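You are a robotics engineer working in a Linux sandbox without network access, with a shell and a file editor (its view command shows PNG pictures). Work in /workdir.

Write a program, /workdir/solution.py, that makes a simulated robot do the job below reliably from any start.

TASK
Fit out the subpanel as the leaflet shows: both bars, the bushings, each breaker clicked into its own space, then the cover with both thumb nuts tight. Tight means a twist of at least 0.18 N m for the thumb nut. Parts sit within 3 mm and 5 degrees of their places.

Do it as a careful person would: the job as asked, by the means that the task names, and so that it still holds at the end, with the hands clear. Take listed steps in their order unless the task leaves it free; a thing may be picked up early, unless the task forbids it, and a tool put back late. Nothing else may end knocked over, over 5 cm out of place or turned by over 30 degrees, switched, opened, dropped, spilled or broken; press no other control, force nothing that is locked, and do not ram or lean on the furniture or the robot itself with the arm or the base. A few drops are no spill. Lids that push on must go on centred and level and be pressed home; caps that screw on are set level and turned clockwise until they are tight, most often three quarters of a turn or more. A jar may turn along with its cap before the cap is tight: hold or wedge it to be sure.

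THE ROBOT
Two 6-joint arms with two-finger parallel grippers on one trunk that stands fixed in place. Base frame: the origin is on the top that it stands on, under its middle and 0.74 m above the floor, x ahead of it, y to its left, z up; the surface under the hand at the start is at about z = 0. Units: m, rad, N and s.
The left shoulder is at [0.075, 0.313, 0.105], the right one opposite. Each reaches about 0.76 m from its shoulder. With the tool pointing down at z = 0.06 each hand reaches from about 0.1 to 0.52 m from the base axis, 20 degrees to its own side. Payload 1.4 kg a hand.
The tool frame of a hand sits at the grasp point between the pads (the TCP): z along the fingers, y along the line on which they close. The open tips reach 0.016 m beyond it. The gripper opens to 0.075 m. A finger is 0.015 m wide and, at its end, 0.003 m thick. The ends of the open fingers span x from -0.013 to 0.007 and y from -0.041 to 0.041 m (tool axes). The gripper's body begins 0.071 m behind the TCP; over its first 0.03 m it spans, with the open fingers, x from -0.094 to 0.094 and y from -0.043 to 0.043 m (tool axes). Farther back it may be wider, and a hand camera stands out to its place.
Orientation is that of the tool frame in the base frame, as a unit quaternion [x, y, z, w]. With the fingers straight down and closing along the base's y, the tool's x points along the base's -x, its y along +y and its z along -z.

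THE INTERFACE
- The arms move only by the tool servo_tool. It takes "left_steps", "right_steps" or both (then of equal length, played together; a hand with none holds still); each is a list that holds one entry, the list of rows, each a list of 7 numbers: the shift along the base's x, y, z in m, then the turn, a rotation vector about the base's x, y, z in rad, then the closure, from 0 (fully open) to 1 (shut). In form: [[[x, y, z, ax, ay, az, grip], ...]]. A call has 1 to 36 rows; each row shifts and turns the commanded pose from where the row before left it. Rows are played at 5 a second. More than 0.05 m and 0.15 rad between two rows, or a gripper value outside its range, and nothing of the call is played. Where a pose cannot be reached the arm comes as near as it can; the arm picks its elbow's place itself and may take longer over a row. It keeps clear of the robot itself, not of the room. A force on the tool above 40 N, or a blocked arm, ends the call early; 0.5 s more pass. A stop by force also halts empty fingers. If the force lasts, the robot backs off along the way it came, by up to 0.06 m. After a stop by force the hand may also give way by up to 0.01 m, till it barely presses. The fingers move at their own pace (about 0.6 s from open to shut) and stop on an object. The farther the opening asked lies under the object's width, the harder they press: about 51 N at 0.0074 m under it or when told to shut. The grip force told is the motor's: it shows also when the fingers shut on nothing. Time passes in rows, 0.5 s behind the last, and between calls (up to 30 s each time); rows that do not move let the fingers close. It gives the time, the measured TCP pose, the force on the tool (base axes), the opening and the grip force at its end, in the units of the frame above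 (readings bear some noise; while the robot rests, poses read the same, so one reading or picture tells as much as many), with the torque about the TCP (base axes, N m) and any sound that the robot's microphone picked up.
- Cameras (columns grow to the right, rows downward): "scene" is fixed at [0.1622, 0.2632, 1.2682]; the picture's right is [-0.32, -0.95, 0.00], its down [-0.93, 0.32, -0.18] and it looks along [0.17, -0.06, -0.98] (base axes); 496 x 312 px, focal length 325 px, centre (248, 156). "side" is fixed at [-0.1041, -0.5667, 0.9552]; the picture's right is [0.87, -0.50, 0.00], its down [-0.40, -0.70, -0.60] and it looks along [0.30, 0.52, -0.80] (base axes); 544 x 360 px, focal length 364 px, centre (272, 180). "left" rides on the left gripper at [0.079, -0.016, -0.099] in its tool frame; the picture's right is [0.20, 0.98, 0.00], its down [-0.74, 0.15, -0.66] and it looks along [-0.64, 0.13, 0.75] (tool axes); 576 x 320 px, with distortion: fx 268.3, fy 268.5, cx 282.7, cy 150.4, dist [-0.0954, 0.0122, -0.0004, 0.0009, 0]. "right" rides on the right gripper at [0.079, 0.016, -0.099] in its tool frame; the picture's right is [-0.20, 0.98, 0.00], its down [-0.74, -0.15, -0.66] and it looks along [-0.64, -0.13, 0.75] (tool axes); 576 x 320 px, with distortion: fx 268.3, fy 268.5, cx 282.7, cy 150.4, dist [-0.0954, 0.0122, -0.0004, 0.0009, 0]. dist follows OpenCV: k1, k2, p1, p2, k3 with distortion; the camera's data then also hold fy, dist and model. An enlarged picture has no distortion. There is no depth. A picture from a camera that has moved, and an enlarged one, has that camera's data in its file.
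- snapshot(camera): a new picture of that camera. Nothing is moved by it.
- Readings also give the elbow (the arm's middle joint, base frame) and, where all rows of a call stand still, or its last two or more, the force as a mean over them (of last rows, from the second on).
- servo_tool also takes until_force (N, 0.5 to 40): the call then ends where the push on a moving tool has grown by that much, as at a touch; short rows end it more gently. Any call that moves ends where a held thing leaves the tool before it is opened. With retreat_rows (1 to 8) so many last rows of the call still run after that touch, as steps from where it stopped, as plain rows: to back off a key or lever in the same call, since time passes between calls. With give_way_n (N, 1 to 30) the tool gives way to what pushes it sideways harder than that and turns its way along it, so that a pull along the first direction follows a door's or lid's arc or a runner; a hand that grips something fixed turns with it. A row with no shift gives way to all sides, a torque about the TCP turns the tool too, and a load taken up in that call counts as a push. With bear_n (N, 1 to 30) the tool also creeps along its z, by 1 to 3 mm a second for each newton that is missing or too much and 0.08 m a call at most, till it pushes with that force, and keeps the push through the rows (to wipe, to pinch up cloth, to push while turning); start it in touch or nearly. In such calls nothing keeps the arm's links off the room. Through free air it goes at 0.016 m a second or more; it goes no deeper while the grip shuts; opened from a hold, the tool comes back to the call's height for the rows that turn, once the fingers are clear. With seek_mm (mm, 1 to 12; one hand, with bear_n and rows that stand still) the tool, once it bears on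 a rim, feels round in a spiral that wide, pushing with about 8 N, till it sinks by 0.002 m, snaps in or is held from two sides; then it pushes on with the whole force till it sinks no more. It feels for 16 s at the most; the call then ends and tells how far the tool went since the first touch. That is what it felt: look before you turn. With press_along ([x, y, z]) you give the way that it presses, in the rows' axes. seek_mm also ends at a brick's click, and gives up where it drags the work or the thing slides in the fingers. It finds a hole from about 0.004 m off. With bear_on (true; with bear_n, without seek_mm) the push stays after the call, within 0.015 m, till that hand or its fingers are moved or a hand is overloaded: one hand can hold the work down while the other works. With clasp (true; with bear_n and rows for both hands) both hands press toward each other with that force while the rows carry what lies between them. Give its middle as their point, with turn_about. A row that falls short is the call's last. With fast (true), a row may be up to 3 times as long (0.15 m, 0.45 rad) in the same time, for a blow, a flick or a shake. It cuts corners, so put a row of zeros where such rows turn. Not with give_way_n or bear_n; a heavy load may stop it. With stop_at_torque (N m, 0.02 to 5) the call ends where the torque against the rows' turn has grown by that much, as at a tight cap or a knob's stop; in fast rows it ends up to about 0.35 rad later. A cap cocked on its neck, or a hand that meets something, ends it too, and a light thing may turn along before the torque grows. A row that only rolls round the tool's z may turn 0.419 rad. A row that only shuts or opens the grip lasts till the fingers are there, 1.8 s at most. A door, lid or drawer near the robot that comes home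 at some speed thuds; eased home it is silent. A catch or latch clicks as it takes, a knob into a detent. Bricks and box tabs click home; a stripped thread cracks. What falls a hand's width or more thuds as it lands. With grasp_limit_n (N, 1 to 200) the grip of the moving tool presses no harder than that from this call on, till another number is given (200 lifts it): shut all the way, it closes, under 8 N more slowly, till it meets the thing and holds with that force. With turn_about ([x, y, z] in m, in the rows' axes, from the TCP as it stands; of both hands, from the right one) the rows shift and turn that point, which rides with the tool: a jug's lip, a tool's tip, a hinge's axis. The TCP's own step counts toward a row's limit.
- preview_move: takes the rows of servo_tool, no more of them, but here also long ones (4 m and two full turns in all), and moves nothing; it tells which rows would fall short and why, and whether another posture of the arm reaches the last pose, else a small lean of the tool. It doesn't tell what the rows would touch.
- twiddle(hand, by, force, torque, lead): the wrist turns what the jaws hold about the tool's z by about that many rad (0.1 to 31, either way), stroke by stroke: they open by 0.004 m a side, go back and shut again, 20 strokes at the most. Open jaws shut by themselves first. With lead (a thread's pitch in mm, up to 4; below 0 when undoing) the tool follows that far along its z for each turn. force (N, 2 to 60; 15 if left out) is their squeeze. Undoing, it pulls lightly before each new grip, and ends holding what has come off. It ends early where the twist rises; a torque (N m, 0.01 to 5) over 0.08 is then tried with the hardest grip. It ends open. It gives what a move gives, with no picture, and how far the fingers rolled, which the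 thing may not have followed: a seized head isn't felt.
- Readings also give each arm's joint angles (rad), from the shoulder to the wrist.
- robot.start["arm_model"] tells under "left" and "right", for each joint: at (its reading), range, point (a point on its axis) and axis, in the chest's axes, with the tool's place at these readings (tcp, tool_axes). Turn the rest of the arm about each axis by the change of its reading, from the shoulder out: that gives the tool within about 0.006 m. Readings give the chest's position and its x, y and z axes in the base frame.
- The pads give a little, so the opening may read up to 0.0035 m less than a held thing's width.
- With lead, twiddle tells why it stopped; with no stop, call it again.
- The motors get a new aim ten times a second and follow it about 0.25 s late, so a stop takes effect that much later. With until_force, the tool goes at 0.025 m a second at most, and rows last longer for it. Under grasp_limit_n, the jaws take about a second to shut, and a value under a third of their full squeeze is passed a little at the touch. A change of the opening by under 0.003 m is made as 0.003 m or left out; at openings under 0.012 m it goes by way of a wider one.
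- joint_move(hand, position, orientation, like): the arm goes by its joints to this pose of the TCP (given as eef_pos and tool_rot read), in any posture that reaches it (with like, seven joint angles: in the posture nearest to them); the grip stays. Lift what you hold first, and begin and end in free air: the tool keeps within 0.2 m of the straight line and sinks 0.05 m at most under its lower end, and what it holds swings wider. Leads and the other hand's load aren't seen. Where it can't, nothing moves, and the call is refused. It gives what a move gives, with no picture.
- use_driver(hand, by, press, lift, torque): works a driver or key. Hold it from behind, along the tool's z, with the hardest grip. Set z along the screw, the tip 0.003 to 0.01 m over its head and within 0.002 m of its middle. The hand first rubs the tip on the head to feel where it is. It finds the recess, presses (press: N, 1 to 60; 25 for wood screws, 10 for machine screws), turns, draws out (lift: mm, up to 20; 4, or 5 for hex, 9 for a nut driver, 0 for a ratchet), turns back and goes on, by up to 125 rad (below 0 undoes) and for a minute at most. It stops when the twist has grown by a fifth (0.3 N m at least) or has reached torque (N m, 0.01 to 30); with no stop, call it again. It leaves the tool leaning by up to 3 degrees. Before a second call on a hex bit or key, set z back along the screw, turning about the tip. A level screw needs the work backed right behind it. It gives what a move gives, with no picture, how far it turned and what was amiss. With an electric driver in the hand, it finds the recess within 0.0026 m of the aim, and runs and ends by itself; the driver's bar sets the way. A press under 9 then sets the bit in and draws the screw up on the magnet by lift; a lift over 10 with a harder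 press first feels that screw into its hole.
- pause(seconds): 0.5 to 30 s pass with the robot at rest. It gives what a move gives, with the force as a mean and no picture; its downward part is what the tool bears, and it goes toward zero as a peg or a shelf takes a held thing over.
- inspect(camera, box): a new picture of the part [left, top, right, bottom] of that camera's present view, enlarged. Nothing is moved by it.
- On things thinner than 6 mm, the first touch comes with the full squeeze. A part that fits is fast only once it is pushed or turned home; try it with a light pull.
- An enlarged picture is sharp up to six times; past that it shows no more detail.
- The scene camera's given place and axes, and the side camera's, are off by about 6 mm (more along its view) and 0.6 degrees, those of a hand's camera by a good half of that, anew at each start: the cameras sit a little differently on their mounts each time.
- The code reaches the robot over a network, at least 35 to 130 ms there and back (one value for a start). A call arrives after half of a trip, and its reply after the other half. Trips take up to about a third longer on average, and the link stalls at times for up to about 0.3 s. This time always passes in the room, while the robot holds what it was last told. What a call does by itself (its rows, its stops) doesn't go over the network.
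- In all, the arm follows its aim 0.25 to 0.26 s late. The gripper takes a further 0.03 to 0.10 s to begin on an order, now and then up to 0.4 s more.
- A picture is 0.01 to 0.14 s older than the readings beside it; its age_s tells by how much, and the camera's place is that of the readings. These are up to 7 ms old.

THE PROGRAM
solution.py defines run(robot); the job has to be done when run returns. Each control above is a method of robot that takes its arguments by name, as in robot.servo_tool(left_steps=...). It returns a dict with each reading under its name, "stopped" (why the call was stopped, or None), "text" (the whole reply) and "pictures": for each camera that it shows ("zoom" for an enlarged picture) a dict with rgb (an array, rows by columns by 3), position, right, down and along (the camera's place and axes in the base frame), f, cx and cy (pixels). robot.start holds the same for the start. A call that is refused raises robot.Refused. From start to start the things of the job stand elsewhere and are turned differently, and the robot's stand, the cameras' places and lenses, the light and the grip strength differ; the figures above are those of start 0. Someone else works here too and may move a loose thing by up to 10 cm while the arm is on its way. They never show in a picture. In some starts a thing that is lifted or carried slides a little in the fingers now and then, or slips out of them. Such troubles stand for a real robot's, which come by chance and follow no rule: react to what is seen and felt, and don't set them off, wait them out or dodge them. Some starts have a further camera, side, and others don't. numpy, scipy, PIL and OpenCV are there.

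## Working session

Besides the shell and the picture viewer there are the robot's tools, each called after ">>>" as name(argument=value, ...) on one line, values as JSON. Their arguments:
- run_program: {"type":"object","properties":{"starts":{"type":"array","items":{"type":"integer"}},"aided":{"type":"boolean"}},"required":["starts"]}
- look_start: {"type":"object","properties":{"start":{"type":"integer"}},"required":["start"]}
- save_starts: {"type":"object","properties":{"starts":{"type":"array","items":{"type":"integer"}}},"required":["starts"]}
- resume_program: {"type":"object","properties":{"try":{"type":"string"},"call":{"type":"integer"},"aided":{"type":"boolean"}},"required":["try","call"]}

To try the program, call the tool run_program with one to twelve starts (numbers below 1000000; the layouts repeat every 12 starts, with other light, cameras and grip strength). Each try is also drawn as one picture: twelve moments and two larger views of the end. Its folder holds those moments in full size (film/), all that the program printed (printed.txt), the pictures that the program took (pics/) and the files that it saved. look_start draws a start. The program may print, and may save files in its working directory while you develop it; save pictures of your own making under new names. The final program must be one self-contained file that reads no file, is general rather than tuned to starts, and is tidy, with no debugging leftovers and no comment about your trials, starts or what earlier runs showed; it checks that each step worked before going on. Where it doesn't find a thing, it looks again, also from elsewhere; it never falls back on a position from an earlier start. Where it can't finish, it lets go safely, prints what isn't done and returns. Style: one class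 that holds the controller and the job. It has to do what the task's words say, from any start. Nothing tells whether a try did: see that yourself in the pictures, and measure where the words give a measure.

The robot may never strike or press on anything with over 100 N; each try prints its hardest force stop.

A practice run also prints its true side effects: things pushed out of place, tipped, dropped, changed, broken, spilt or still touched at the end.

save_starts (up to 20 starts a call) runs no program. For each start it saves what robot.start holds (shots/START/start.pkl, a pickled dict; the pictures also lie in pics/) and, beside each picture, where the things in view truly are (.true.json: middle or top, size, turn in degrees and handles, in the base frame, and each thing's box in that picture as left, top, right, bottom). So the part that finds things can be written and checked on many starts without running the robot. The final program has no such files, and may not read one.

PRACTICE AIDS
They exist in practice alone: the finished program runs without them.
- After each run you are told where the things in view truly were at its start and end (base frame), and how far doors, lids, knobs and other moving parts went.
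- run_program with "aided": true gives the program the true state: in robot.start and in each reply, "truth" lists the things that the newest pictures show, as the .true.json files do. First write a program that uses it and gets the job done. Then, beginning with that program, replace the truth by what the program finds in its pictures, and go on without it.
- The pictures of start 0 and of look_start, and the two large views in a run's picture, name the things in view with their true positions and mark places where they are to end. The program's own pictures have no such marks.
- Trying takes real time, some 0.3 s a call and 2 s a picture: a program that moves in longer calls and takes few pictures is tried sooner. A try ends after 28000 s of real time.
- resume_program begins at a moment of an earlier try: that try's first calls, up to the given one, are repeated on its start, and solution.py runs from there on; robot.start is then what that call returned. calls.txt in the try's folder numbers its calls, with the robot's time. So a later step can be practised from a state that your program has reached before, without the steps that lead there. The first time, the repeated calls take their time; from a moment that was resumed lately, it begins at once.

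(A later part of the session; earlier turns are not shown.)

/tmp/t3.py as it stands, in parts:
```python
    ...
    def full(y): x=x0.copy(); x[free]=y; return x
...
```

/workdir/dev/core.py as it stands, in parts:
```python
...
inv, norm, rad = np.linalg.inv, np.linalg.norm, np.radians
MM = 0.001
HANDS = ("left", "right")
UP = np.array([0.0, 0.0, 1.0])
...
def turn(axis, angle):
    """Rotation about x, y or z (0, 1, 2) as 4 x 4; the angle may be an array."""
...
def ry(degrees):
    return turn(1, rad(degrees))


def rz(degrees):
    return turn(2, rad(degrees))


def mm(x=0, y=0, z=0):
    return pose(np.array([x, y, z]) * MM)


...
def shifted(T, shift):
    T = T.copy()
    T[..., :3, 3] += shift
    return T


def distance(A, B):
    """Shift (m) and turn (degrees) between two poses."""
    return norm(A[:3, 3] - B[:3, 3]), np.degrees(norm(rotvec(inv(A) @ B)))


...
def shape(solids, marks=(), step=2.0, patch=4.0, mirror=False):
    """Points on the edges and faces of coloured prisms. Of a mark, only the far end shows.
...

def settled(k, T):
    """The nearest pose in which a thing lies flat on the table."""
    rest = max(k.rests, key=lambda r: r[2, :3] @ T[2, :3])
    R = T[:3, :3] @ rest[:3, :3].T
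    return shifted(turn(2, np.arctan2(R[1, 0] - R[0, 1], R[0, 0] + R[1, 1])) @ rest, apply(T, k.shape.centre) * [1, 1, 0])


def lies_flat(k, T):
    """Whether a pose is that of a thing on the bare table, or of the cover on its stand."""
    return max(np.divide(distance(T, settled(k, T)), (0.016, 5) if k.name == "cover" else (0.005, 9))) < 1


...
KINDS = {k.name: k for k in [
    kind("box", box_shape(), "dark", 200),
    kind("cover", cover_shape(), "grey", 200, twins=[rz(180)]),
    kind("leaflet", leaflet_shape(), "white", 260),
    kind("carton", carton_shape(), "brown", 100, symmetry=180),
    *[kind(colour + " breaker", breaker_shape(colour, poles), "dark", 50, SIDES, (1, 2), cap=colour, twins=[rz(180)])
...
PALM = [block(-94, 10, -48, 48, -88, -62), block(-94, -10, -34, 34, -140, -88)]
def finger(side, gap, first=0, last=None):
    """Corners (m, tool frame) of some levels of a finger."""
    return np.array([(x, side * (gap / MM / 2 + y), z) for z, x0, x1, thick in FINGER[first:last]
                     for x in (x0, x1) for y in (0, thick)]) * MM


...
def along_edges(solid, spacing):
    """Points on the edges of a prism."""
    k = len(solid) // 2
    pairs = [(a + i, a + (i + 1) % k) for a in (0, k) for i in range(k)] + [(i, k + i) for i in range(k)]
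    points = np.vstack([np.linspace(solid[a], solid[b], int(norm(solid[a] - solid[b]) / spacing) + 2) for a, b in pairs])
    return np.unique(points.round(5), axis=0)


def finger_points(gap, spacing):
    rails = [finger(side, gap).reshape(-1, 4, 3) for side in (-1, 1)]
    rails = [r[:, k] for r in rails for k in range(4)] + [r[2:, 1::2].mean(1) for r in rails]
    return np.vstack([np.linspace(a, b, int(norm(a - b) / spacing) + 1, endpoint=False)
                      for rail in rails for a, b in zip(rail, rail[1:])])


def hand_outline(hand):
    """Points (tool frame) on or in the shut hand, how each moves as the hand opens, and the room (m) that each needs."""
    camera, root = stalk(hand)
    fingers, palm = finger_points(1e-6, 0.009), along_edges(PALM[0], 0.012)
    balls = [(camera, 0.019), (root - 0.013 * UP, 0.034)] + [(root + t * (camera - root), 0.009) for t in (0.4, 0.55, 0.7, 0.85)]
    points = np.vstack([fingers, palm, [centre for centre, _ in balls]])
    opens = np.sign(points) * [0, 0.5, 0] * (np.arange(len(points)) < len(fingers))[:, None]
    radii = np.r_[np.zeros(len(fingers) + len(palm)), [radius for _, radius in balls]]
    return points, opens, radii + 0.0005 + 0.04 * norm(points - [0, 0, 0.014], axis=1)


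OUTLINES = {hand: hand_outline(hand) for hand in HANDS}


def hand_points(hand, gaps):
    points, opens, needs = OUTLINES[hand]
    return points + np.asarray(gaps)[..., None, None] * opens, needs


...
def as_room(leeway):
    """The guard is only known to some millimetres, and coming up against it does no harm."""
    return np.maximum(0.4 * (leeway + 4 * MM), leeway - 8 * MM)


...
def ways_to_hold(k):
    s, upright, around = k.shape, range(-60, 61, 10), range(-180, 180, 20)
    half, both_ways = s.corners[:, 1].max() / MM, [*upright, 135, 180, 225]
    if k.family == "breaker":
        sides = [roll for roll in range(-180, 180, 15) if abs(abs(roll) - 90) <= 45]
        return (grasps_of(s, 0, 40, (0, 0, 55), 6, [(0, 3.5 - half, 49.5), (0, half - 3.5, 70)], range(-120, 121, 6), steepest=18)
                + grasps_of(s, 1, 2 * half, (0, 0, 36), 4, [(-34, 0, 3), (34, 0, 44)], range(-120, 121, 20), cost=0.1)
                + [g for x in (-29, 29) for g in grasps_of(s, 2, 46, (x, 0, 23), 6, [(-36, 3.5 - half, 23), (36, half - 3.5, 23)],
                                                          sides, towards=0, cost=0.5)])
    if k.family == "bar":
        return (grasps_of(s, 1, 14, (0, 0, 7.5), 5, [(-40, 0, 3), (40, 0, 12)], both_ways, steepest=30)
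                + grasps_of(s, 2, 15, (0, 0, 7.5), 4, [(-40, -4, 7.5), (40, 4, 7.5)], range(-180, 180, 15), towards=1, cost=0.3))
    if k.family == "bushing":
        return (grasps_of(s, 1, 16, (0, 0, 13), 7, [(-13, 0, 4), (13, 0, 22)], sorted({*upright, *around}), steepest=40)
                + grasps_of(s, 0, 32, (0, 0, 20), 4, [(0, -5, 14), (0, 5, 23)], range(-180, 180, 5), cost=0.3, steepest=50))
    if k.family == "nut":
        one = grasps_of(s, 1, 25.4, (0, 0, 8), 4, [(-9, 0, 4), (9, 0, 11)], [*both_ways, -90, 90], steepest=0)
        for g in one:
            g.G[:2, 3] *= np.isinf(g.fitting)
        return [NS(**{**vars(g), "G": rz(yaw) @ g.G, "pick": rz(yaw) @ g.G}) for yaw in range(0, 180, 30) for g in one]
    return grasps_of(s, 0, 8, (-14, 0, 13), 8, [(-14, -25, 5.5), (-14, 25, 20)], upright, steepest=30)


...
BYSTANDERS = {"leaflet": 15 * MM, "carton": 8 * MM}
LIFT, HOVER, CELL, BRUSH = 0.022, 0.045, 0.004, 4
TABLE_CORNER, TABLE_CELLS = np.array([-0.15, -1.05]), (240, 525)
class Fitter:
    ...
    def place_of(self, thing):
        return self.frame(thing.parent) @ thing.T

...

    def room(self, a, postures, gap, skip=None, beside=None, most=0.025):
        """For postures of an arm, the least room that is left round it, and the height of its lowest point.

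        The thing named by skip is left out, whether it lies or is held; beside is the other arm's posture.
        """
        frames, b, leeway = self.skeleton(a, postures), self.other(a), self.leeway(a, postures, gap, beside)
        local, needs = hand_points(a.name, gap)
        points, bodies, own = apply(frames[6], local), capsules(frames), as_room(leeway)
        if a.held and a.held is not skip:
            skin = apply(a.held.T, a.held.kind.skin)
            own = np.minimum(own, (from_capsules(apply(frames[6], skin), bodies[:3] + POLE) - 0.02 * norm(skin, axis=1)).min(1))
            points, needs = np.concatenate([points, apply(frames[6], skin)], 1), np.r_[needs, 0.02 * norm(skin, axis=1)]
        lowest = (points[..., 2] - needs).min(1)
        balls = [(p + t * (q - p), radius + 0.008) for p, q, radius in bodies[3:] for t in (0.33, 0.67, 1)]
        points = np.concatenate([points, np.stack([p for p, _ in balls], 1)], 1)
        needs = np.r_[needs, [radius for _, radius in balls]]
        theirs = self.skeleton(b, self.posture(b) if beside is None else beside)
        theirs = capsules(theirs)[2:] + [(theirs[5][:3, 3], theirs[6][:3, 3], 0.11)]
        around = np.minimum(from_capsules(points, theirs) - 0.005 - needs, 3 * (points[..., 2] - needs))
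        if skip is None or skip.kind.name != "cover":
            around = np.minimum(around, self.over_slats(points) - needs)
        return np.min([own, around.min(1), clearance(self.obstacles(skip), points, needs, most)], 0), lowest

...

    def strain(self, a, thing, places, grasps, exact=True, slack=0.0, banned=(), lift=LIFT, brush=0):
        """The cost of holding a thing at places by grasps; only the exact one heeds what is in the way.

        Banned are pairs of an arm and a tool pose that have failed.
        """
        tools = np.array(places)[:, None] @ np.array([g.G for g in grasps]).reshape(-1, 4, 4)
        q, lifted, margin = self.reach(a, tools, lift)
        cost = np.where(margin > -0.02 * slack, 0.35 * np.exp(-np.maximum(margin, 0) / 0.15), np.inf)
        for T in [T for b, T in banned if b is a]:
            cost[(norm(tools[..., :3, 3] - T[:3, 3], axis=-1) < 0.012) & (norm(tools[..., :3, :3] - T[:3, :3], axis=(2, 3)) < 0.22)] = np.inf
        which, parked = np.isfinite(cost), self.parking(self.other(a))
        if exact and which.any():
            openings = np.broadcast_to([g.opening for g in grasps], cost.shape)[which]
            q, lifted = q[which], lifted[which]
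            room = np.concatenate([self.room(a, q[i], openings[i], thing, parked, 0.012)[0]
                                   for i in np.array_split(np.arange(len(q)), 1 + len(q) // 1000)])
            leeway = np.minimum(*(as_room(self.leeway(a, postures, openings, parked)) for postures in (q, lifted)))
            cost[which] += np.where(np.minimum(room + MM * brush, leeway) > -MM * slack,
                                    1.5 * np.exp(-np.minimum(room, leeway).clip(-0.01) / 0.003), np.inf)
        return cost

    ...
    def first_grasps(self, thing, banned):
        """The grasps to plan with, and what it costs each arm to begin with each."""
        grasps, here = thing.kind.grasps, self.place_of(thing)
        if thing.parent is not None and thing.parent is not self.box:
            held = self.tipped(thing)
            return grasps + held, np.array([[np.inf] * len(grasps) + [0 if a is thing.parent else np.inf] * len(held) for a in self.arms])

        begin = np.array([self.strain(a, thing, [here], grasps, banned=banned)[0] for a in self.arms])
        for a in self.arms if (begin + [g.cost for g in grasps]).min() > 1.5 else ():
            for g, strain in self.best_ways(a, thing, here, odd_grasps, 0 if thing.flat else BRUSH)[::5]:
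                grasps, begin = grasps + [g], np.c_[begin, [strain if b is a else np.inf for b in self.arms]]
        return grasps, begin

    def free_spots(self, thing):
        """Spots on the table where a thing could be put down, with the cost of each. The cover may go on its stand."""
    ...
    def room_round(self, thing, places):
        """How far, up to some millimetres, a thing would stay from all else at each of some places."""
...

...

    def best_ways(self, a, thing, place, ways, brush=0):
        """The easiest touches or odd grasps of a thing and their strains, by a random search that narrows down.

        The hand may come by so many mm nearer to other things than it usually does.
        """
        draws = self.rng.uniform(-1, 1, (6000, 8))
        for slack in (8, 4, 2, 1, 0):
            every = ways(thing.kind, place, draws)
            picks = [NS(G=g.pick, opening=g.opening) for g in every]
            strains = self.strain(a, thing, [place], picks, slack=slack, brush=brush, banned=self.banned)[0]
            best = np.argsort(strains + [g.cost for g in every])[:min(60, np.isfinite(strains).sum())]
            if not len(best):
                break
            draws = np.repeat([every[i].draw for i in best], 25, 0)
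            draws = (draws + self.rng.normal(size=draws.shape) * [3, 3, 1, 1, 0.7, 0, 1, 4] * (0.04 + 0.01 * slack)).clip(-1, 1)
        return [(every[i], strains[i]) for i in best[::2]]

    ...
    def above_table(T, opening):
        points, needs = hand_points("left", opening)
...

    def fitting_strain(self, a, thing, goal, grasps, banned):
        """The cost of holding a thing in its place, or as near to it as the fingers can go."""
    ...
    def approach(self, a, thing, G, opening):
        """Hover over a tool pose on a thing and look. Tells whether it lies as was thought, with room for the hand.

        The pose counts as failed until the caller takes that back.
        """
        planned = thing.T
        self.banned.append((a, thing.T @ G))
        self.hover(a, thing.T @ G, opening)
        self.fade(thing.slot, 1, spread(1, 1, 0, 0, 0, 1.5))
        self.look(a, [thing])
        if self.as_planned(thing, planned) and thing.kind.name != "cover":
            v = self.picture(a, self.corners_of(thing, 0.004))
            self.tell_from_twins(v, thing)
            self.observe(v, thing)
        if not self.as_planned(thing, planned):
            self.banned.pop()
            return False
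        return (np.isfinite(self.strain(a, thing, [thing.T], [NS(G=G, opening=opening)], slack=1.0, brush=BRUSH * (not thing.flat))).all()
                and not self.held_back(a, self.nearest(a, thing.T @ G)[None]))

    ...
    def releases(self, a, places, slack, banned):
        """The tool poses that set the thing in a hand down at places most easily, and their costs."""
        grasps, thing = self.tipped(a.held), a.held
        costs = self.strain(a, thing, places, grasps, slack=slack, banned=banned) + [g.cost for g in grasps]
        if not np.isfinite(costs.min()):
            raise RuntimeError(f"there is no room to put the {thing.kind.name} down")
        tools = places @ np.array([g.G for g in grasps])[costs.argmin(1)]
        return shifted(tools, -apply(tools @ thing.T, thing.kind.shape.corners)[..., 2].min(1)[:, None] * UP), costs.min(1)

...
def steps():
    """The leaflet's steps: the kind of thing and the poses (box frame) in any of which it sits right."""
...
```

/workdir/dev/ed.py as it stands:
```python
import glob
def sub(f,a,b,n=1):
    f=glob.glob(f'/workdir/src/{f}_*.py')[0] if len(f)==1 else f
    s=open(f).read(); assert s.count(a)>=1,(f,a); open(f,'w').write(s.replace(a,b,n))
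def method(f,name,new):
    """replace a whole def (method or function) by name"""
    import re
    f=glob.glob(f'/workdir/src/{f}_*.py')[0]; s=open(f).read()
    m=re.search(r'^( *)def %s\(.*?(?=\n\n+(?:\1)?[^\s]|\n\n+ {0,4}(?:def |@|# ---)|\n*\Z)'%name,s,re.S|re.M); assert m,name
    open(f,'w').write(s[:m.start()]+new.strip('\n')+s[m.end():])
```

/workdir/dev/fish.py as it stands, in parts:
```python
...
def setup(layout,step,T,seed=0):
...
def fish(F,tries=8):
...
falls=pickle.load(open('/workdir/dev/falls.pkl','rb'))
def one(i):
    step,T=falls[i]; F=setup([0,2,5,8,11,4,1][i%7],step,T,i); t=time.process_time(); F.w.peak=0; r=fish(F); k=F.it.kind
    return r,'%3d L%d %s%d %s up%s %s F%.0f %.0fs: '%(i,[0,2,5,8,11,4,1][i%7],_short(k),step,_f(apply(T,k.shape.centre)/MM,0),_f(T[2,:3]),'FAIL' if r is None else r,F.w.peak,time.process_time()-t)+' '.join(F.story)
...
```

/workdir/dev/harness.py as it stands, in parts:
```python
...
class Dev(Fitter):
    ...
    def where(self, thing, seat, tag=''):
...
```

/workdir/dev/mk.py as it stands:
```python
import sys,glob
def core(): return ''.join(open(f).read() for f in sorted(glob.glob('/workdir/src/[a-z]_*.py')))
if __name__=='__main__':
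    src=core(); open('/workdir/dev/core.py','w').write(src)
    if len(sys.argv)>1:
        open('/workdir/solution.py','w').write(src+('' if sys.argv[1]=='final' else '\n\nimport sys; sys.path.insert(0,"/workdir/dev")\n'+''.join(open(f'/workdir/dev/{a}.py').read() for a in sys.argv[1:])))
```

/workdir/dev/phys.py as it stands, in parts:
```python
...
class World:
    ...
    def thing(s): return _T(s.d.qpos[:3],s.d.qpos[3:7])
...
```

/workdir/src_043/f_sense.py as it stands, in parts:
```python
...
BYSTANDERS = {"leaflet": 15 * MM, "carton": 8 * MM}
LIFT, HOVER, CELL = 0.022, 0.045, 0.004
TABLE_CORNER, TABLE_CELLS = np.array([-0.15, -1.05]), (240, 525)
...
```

```bash
cd /workdir/dev; python3 - <<'EOF'
from ed import *
# fine outline instead of brush
method('e','finger_points','''
def finger_points(gap, spacing, ribs=(0.5,)):
    """Points along the fingers' edges, and along some lines on their backs."""
    levels = [finger(side, gap).reshape(-1, 4, 3) for side in (-1, 1)]
    rails = [r[:, k] for r in levels for k in range(4)] + [r[2:, 1] + t * (r[2:, 3] - r[2:, 1]) for r in levels for t in ribs]
    return np.vstack([np.linspace(a, b, int(norm(a - b) / spacing) + 1, endpoint=False)
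                      for rail in rails for a, b in zip(rail, rail[1:])])
''')
sub('e','''def hand_outline(hand):
    """Points (tool frame) on or in the shut hand, how each moves as the hand opens, and the room (m) that each needs."""''','''def hand_outline(hand, tight):
    """Points (tool frame) on or in the shut hand, how each moves as the hand opens, and the room (m) that each needs.

    For tight places there are more points, and the fingers need hardly any room.
    """''')
sub('e','fingers, palm = finger_points(1e-6, 0.009), along_edges(PALM[0], 0.012)','fingers = finger_points(1e-6, 0.003, (0.2, 0.45, 0.7)) if tight else finger_points(1e-6, 0.009)\n    palm = along_edges(PALM[0], 0.012)')
sub('e','return points, opens, radii + 0.0005 + 0.04 * norm(points - [0, 0, 0.014], axis=1)','margins = 0.0005 + 0.04 * norm(points - [0, 0, 0.014], axis=1)\n    return points, opens, radii + np.where(tight & (points[:, 2] > -0.04), 0, margins)')
sub('e','OUTLINES = {hand: hand_outline(hand) for hand in HANDS}','OUTLINES = {(hand, tight): hand_outline(hand, tight) for hand in HANDS for tight in (False, True)}')
sub('e','def hand_points(hand, gaps):\n    points, opens, needs = OUTLINES[hand]','def hand_points(hand, gaps, tight=False):\n    points, opens, needs = OUTLINES[hand, tight]')
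sub('g','beside=None, most=0.025):','beside=None, most=0.025, tight=False):')
sub('g','local, needs = hand_points(a.name, gap)\n        points, bodies','local, needs = hand_points(a.name, gap, tight)\n        points, bodies')
sub('g','lift=LIFT, brush=0):','lift=LIFT, tight=False):')
sub('g','''            room = np.concatenate([self.room(a, q[i], openings[i], thing, parked, 0.012)[0]
                                   for i in np.array_split(np.arange(len(q)), 1 + len(q) // 1000)])
            leeway = np.minimum(*(as_room(self.leeway(a, postures, openings, parked)) for postures in (q, lifted)))
            cost[which] += np.where(np.minimum(room + MM * brush, leeway) > -MM * slack,
                                    1.5 * np.exp(-np.minimum(room, leeway).clip(-0.01) / 0.003), np.inf)''','''            room = np.concatenate([np.minimum(self.room(a, q[i], openings[i], thing, parked, 0.012, tight)[0],
                                              as_room(self.leeway(a, lifted[i], openings[i], parked)))
                                   for i in np.array_split(np.arange(len(q)), 1 + len(q) // 500)])
            cost[which] += np.where(room > -MM * slack, (1.5 + 1.5 * tight) * np.exp(-np.maximum(room, -0.01) / 0.003), np.inf)''')
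sub('g','''    def best_ways(self, a, thing, place, ways, brush=0):
        """The easiest touches or odd grasps of a thing and their strains, by a random search that narrows down.

        The hand may come by so many mm nearer to other things than it usually does.
        """''','''    def best_ways(self, a, thing, place, ways):
        """The easiest touches or odd grasps of a thing and their strains, by a random search that narrows down."""''')
sub('g','slack=slack, brush=brush, banned=self.banned)[0]','slack=slack, banned=self.banned, tight=not (thing.flat or slack > 3))[0]')
sub('g','odd_grasps, 0 if thing.flat else BRUSH)','odd_grasps)')
sub('g','self.strain(a, thing, [here], grasps, banned=banned)[0]','self.strain(a, thing, [here], grasps, banned=banned, tight=not thing.flat)[0]')
sub('h','slack=1.0, brush=BRUSH * (not thing.flat))','slack=1.0, tight=not thing.flat)')
sub('f','LIFT, HOVER, CELL, BRUSH = 0.022, 0.045, 0.004, 4','LIFT, HOVER, CELL = 0.022, 0.045, 0.004')
# tipped releases in the plan
method('g','tipped','''
    def tipped(grasps, tips):
        """Grasps turned by some angles about the pads, so that a thing that is let go drops onto a face."""
        return [NS(G=g.G @ mm(z=10) @ ry(tip) @ mm(z=-10), opening=g.opening, cost=(tip / 17) ** 2) for tip in tips for g in grasps]

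    @staticmethod
    def present_grasp(thing):
        return NS(**{**vars(thing.grasp), "G": inv(thing.T), "odd": True, "cost": 0})
''')
sub('g','''            held = self.tipped(thing)
            return grasps + held, np.array([[np.inf] * len(grasps) + [0 if a is thing.parent else np.inf] * len(held) for a in self.arms])''','''            return grasps + [self.present_grasp(thing)], np.array([[np.inf] * len(grasps) + [0 if a is thing.parent else np.inf]
                                                                   for a in self.arms])''')
sub('h','grasps, thing = self.tipped(a.held), a.held','grasps, thing = self.tipped([self.present_grasp(a.held)], TIPS + (36, -36)), a.held')
sub('f','LIFT, HOVER, CELL =','TIPS = (0, 12, -12, 24, -24)\nLIFT, HOVER, CELL =')
method('g','stopovers','') if False else None
method('g','plan','''
    def stopovers(self, thing, ways, every_rest):
        """Poses on the table where a thing could change hands, their costs, and the rough strain of each arm and grasp."""
        k, here = thing.kind, self.place_of(thing)
        spots, costs = self.free_spots(thing)
        costs += 0.6 * (norm(spots - here[:3, 3], axis=1) + norm(spots - self.box.T[:3, 3], axis=1))
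        handy = np.min([np.abs(norm(spots - a.plate[:3, 3], axis=1) - 0.36) for a in self.arms], 0)
        near = np.argsort(costs + 3 * handy)[:25 if every_rest else None]
        lying = max(k.rests, key=lambda rest: rest[2, :3] @ here[2, :3])
        rests = [rest for rest in k.rests if rest is k.rests[0] or rest is lying or every_rest]
        places = np.array([shifted(rz(yaw) @ rest, spots[i]) for rest in rests for i in near for yaw in range(0, 360, 15)])
        strains = np.full((len(rests), 24 * len(near), 2, len(ways)), np.inf)
        for rest, some, table in zip(rests, np.split(places, len(rests)), strains) if len(near) else ():
            above = [i for i, g in enumerate(ways) if self.above_table(rest @ g.G, g.opening)]
            for n, a in enumerate(self.arms):
                table[:, n, above] = self.strain(a, thing, some, [ways[i] for i in above], False) + 0.1
        blocked = np.where(self.room_round(thing, places) < 0.012, np.inf, 0) if len(near) and k.name == "cover" else 0
        return places, np.tile(np.repeat(costs[near], 24), len(rests)) + blocked, strains.reshape(-1, 2, len(ways))

    def plan(self, thing, goals, banned=()):
        """The next carry on the cheapest way to one of the goals: arm, grasp, where to, and whether that is the goal.

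        Arms and grasps change on the table. Only if need be, the thing is also turned onto other faces there.
        """
        grasps, begin = self.first_grasps(thing, banned)
        at_goals = np.array([[self.fitting_strain(a, thing, goal, grasps, banned) for a in self.arms] for goal in goals])
        if not np.isfinite(begin.min() + at_goals.min()):
            return None
        return (self.cheapest(thing, goals, grasps, begin, at_goals, banned, False)
                or self.cheapest(thing, goals, grasps, begin, at_goals, banned, True))

    def cheapest(self, thing, goals, grasps, begin, at_goals, banned, every_rest):
        """The first carry of the best chain of carries. What is in the way is only worked out for the stopovers on it."""
        own = np.array([g.cost for g in grasps]) + 1
        ways = self.tipped(grasps, TIPS if every_rest else (0,))
        places, stay, strains = [], np.zeros(0), np.zeros((0, 2, len(ways)))
        if (begin + own + at_goals.min(0)).min() > 2.4:
            places, stay, strains = self.stopovers(thing, ways, every_rest)
        exact, regular = np.zeros(len(places), bool), np.where([g.odd for g in grasps], np.inf, own)

        def putting(table):
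            return (table + [g.cost for g in ways]).reshape(*table.shape[:-1], len(ways) // len(grasps), len(grasps)).min(-2)

        take, put = strains[..., :len(grasps)] + regular, putting(strains)
        while exact.sum() < 200:
            onward, from_place = at_goals.min(0), np.full(len(places), np.inf)
            for _ in range(3 if len(places) else 0):
                from_place = stay + 0.025 * exact.sum() * ~exact + (take + onward).min((1, 2))
                onward = np.minimum(onward, (put + from_place[:, None, None]).min(0))
            total, carries = begin + own + onward, []
            cost = total.min()
            if not np.isfinite(cost):
                break
            while len(carries) < 5 and (not carries or carries[-1][2] is not None):
                n, i = np.unravel_index(total.argmin(), total.shape)
                p = None if at_goals[:, n, i].min() <= onward[n, i] else (put[:, n, i] + from_place).argmin()
                carries.append((n, i, p))
                total = total if p is None else take[p] + onward
            unsure = [p for _, _, p in carries if p is not None and not exact[p]]
            if not unsure:
                n, i, p = carries[0]
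                return NS(thing=thing, arm=self.arms[n], grasp=grasps[i], final=p is None, cost=cost,
                          place=goals[at_goals[:, n, i].argmin()] if p is None else places[p])
            for p in unsure:
                for n, a in enumerate(self.arms):
                    chosen = np.flatnonzero(np.isfinite(strains[p, n]))
                    strains[p, n, chosen] = self.strain(a, thing, [places[p]], [ways[i] for i in chosen], banned=banned)[0]
                exact[p], take[p], put[p] = True, strains[p, :, :len(grasps)] + regular, putting(strains[p])
''')
sub('e','[*both_ways, -90, 90], steepest=0)','sorted({*upright, *around}), steepest=0)')
sub('b','''def settled(k, T):
    """The nearest pose in which a thing lies flat on the table."""
''','''def unrolled(k, T):
    """The same pose; that of a nut on its rim is turned about the nut's axis to match its rest."""
    return T @ turn(2, np.arctan2(-T[2, 0], T[2, 1])) if k.name == "nut" and abs(T[2, 2]) < 0.7 else T


def settled(k, T):
    """The nearest pose in which a thing lies flat on the table."""
    T = unrolled(k, T)
''')
sub('b','distance(T, settled(k, T))','distance(unrolled(k, T), settled(k, T))')
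sub('/workdir/dev/fish.py',"def one(i):\n    step,T=falls[i];","""def table_case(i):
    rng=np.random.default_rng(i); step=[0,2,3,13,13,4,1,7][i%8]; k=KINDS[steps()[step][0]]; F=setup([0,2,5,8,11,4,1][i%7],step,mm(z=3000),i); sp,_=F.free_spots(F.it); sp=sp[norm(sp-F.box.T[:3,3],axis=1)<0.4]
    return step,inv(F.box.T)@shifted(rz(rng.uniform(0,360))@k.rests[rng.integers(1,len(k.rests))],sp[rng.integers(len(sp))]+MM*UP)
def one(i):
    step,T=falls[i] if i<1000 else table_case(i);""")
sub('/workdir/dev/fish.py',"LIM=50","LIM=int(os.environ.get('LIM',60))")
EOF
python3 mk.py; export OMP_NUM_THREADS=1 OPENBLAS_NUM_THREADS=1; time python3 fish.py "range(1000,1024)"; cat > fs.sh <<'EOF'
grep "${1:-.}" /tmp/fish.txt | sed 's/nodrag !no_way_was_found_to_fe/NOWAY/g; s/!fingers_did_not_close/!miss/g; s/![a-z]*_hand_was_held_up:*/!held/g; s/![a-z]*_arm_finds_no_cle[a]*/!route/g; s/take/t/g; s/-0\.0/0/g; s/0\.0/0/g' | cut -c1-${W:-130}
EOF
sh fs.sh
```

```text
failed 13 of 24 retries 17 [1000, 1001, 1002, 1003, 1004, 1009, 1010, 1011, 1012, 1017, 1018, 1019, 1020]
1000 L1 neba0 [-175 -20 10] up[0 0 -1.0] FAIL F12 61s: t1 t1 t1 t1 t1 t1 t1 t1 t1 t1 t1 t1 t1 t1 !did_not_get_into_a_fi t1 t1 t1 t
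1001 L0 bu2 [12 -240 14] up[0 0 -1.0] FAIL F11 39s: t1 !miss t1 !miss t1 !miss t1 !miss t1 !miss t0 !miss t0 !miss t0 !miss
1002 L2 bu3 [-126 280 17] up[1.0 0 0] FAIL F11 32s: t1 !miss t1 !miss t0 !miss t0 !miss t1 !miss t0 !miss t0 !miss t1 !miss
1003 L5 nu13 [20 -300 8] up[0 0 -1.0] FAIL F11 26s: t1 !miss t1 !miss t1 !miss t1 !miss t1 !miss t1 !miss t1 !miss t1 !miss
1004 L8 nu13 [-137 -220 14] up[0 1.0 0] FAIL F11 22s: t1 !miss t1 !miss t1 !miss t1 !miss t1 !miss t1 !miss t1 !miss t1 !miss
1005 L11 bu4 [-187 340 14] up[0 0 -1.0] 2 F25 12s: t1 !miss t1 t1 t1 !miss t1
1006 L4 grba1 [193 -0 8] up[0 1.0 0] 1 F12 8s: t2 t1 t1 t1 !route t1
1007 L1 whbr7 [205 -260 38] up[1.0 0 0] 0 F12 8s: t1 t0
1008 L0 neba0 [12 -360 46] up[-1.0 0 0] 0 F12 1s: t1 t1
1009 L2 bu2 [-126 -240 17] up[1.0 0 0] FAIL F11 24s: t1 !miss t1 !miss t1 !miss t1 !miss t0 !miss t0 !miss t1 !miss t1 !miss
1010 L5 bu3 [-140 -80 17] up[1.0 0 0] FAIL F11 28s: t1 !miss t1 !miss t1 !miss t1 !miss t0 !miss t0 !miss t0 !miss t0 !miss
1011 L8 nu13 [183 -320 14] up[0 1.0 0] FAIL F11 23s: t1 !miss t1 !miss t1 !miss t1 !miss t1 !miss t1 !miss t1 !miss t1 !miss
1012 L11 nu13 [-167 -240 14] up[0 1.0 0] FAIL F11 31s: t1 !miss t1 !miss t1 !miss t1 !miss t1 !miss t1 !miss t1 !miss t1 !miss
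1013 L4 bu4 [173 60 17] up[-1.0 0 0] 7 F41 17s: t1 t1 !miss t0 t0 t1 !miss t1 !miss t1 !miss t0 t0 t1 !miss t1 !miss t1 !miss t0
1014 L1 grba1 [-175 -20 46] up[-1.0 0 0] 1 F12 3s: t1 !route t1
1015 L0 whbr7 [-128 320 13] up[0 -1.0 0] 0 F12 14s: t2o/1.4 t0 t0
1016 L2 neba0 [-186 -280 10] up[0 0 -1.0] 0 F12 2s: t1 t1 t1
1017 L5 bu2 [60 180 17] up[-1.0 0 0] FAIL F11 26s: t1 !miss t1 !miss t1 !miss t1 !miss t1 !miss t1 !miss t1 !miss t0 !miss
1018 L8 bu3 [-77 -260 9] up[0 1.0 0] FAIL F11 45s: t1 !miss t1 !miss t0 !miss t0 !miss t0 !miss t1o/1.4 !miss t1o/1.4 !miss t0o/1.
1019 L11 nu13 [113 -360 14] up[0 1.0 0] FAIL F11 20s: t1 !miss t1 !miss t1 !miss t1 !miss t1 !miss t1 !miss t1 !miss t1 !miss
1020 L4 nu13 [-67 -300 8] up[0 0 -1.0] FAIL F11 24s: t1 !miss t1 !miss t1 !miss t1 !miss t1 !miss t1 !miss t1 !miss t1 !miss
1021 L1 bu4 [165 180 17] up[-1.0 0 0] 1 F27 7s: t1 t1 !miss t0 t0
1022 L0 grba1 [-108 360 8] up[0 -1.0 0] 0 F12 2s: t2 t1 t1
1023 L2 whbr7 [234 -320 38] up[1.0 0 0] 5 F12 20s: t0 !miss t0 !miss t0 !miss t0 !miss t0 !miss t1 t1 t1 t1 t0
real	4m20.599s
user	7m58.059s
sys	0m21.056s
```

```bash
cd /workdir; ls; wc -l src/*.py; ls dev; ls runs | tail -20
```

```text
dev
mont.py
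pics
runs
shots
solution.py
src
src_027
src_028
src_033
src_034
src_041
src_043
start0
v
   180 src/a_base.py
   217 src/b_shapes.py
   168 src/c_view.py
   368 src/d_find.py
   310 src/e_body.py
   317 src/f_sense.py
   398 src/g_move.py
   557 src/h_job.py
  2515 total
__pycache__
cal1.py
cal2.py
cal_027_start12.pkl
cal_027_start43.pkl
core.py
dl.py
ed.py
falls.pkl
fish.py
fs.sh
full.py
harness.py
kin0.py
lag.py
lib0.py
loclib.py
mbox.py
mbox2.py
mbox3.py
mfing.py
mk.py
mparts.py
ortho.py
ov.py
phys.py
planlib.py
rawlib.py
sab.py
sm.sh
t_cal.py
t_cal2.py
t_cal3.py
t_col.py
t_find.py
t_foot.py
t_held.py
t_keep.py
t_keep2.py
t_keep3.py
t_plan.py
t_plan2.py
t_surv.py
t_twin.py
t_vote.py
vis0.py
why.py
x1.py
x10.py
x2.py
x3.py
x4.py
x5.py
x6.py
x7.py
x8.py
x9.py
x_collect.py
033_start143
034_start142
035_start142
036_start142
037_start142
038_start142
039_start144
039_start146
039_start148
039_start149
039_start153
039_start154
040_start142
041_start142
042_start156
042_start161
043_start156
043_start158
043_start161
043_start164
```

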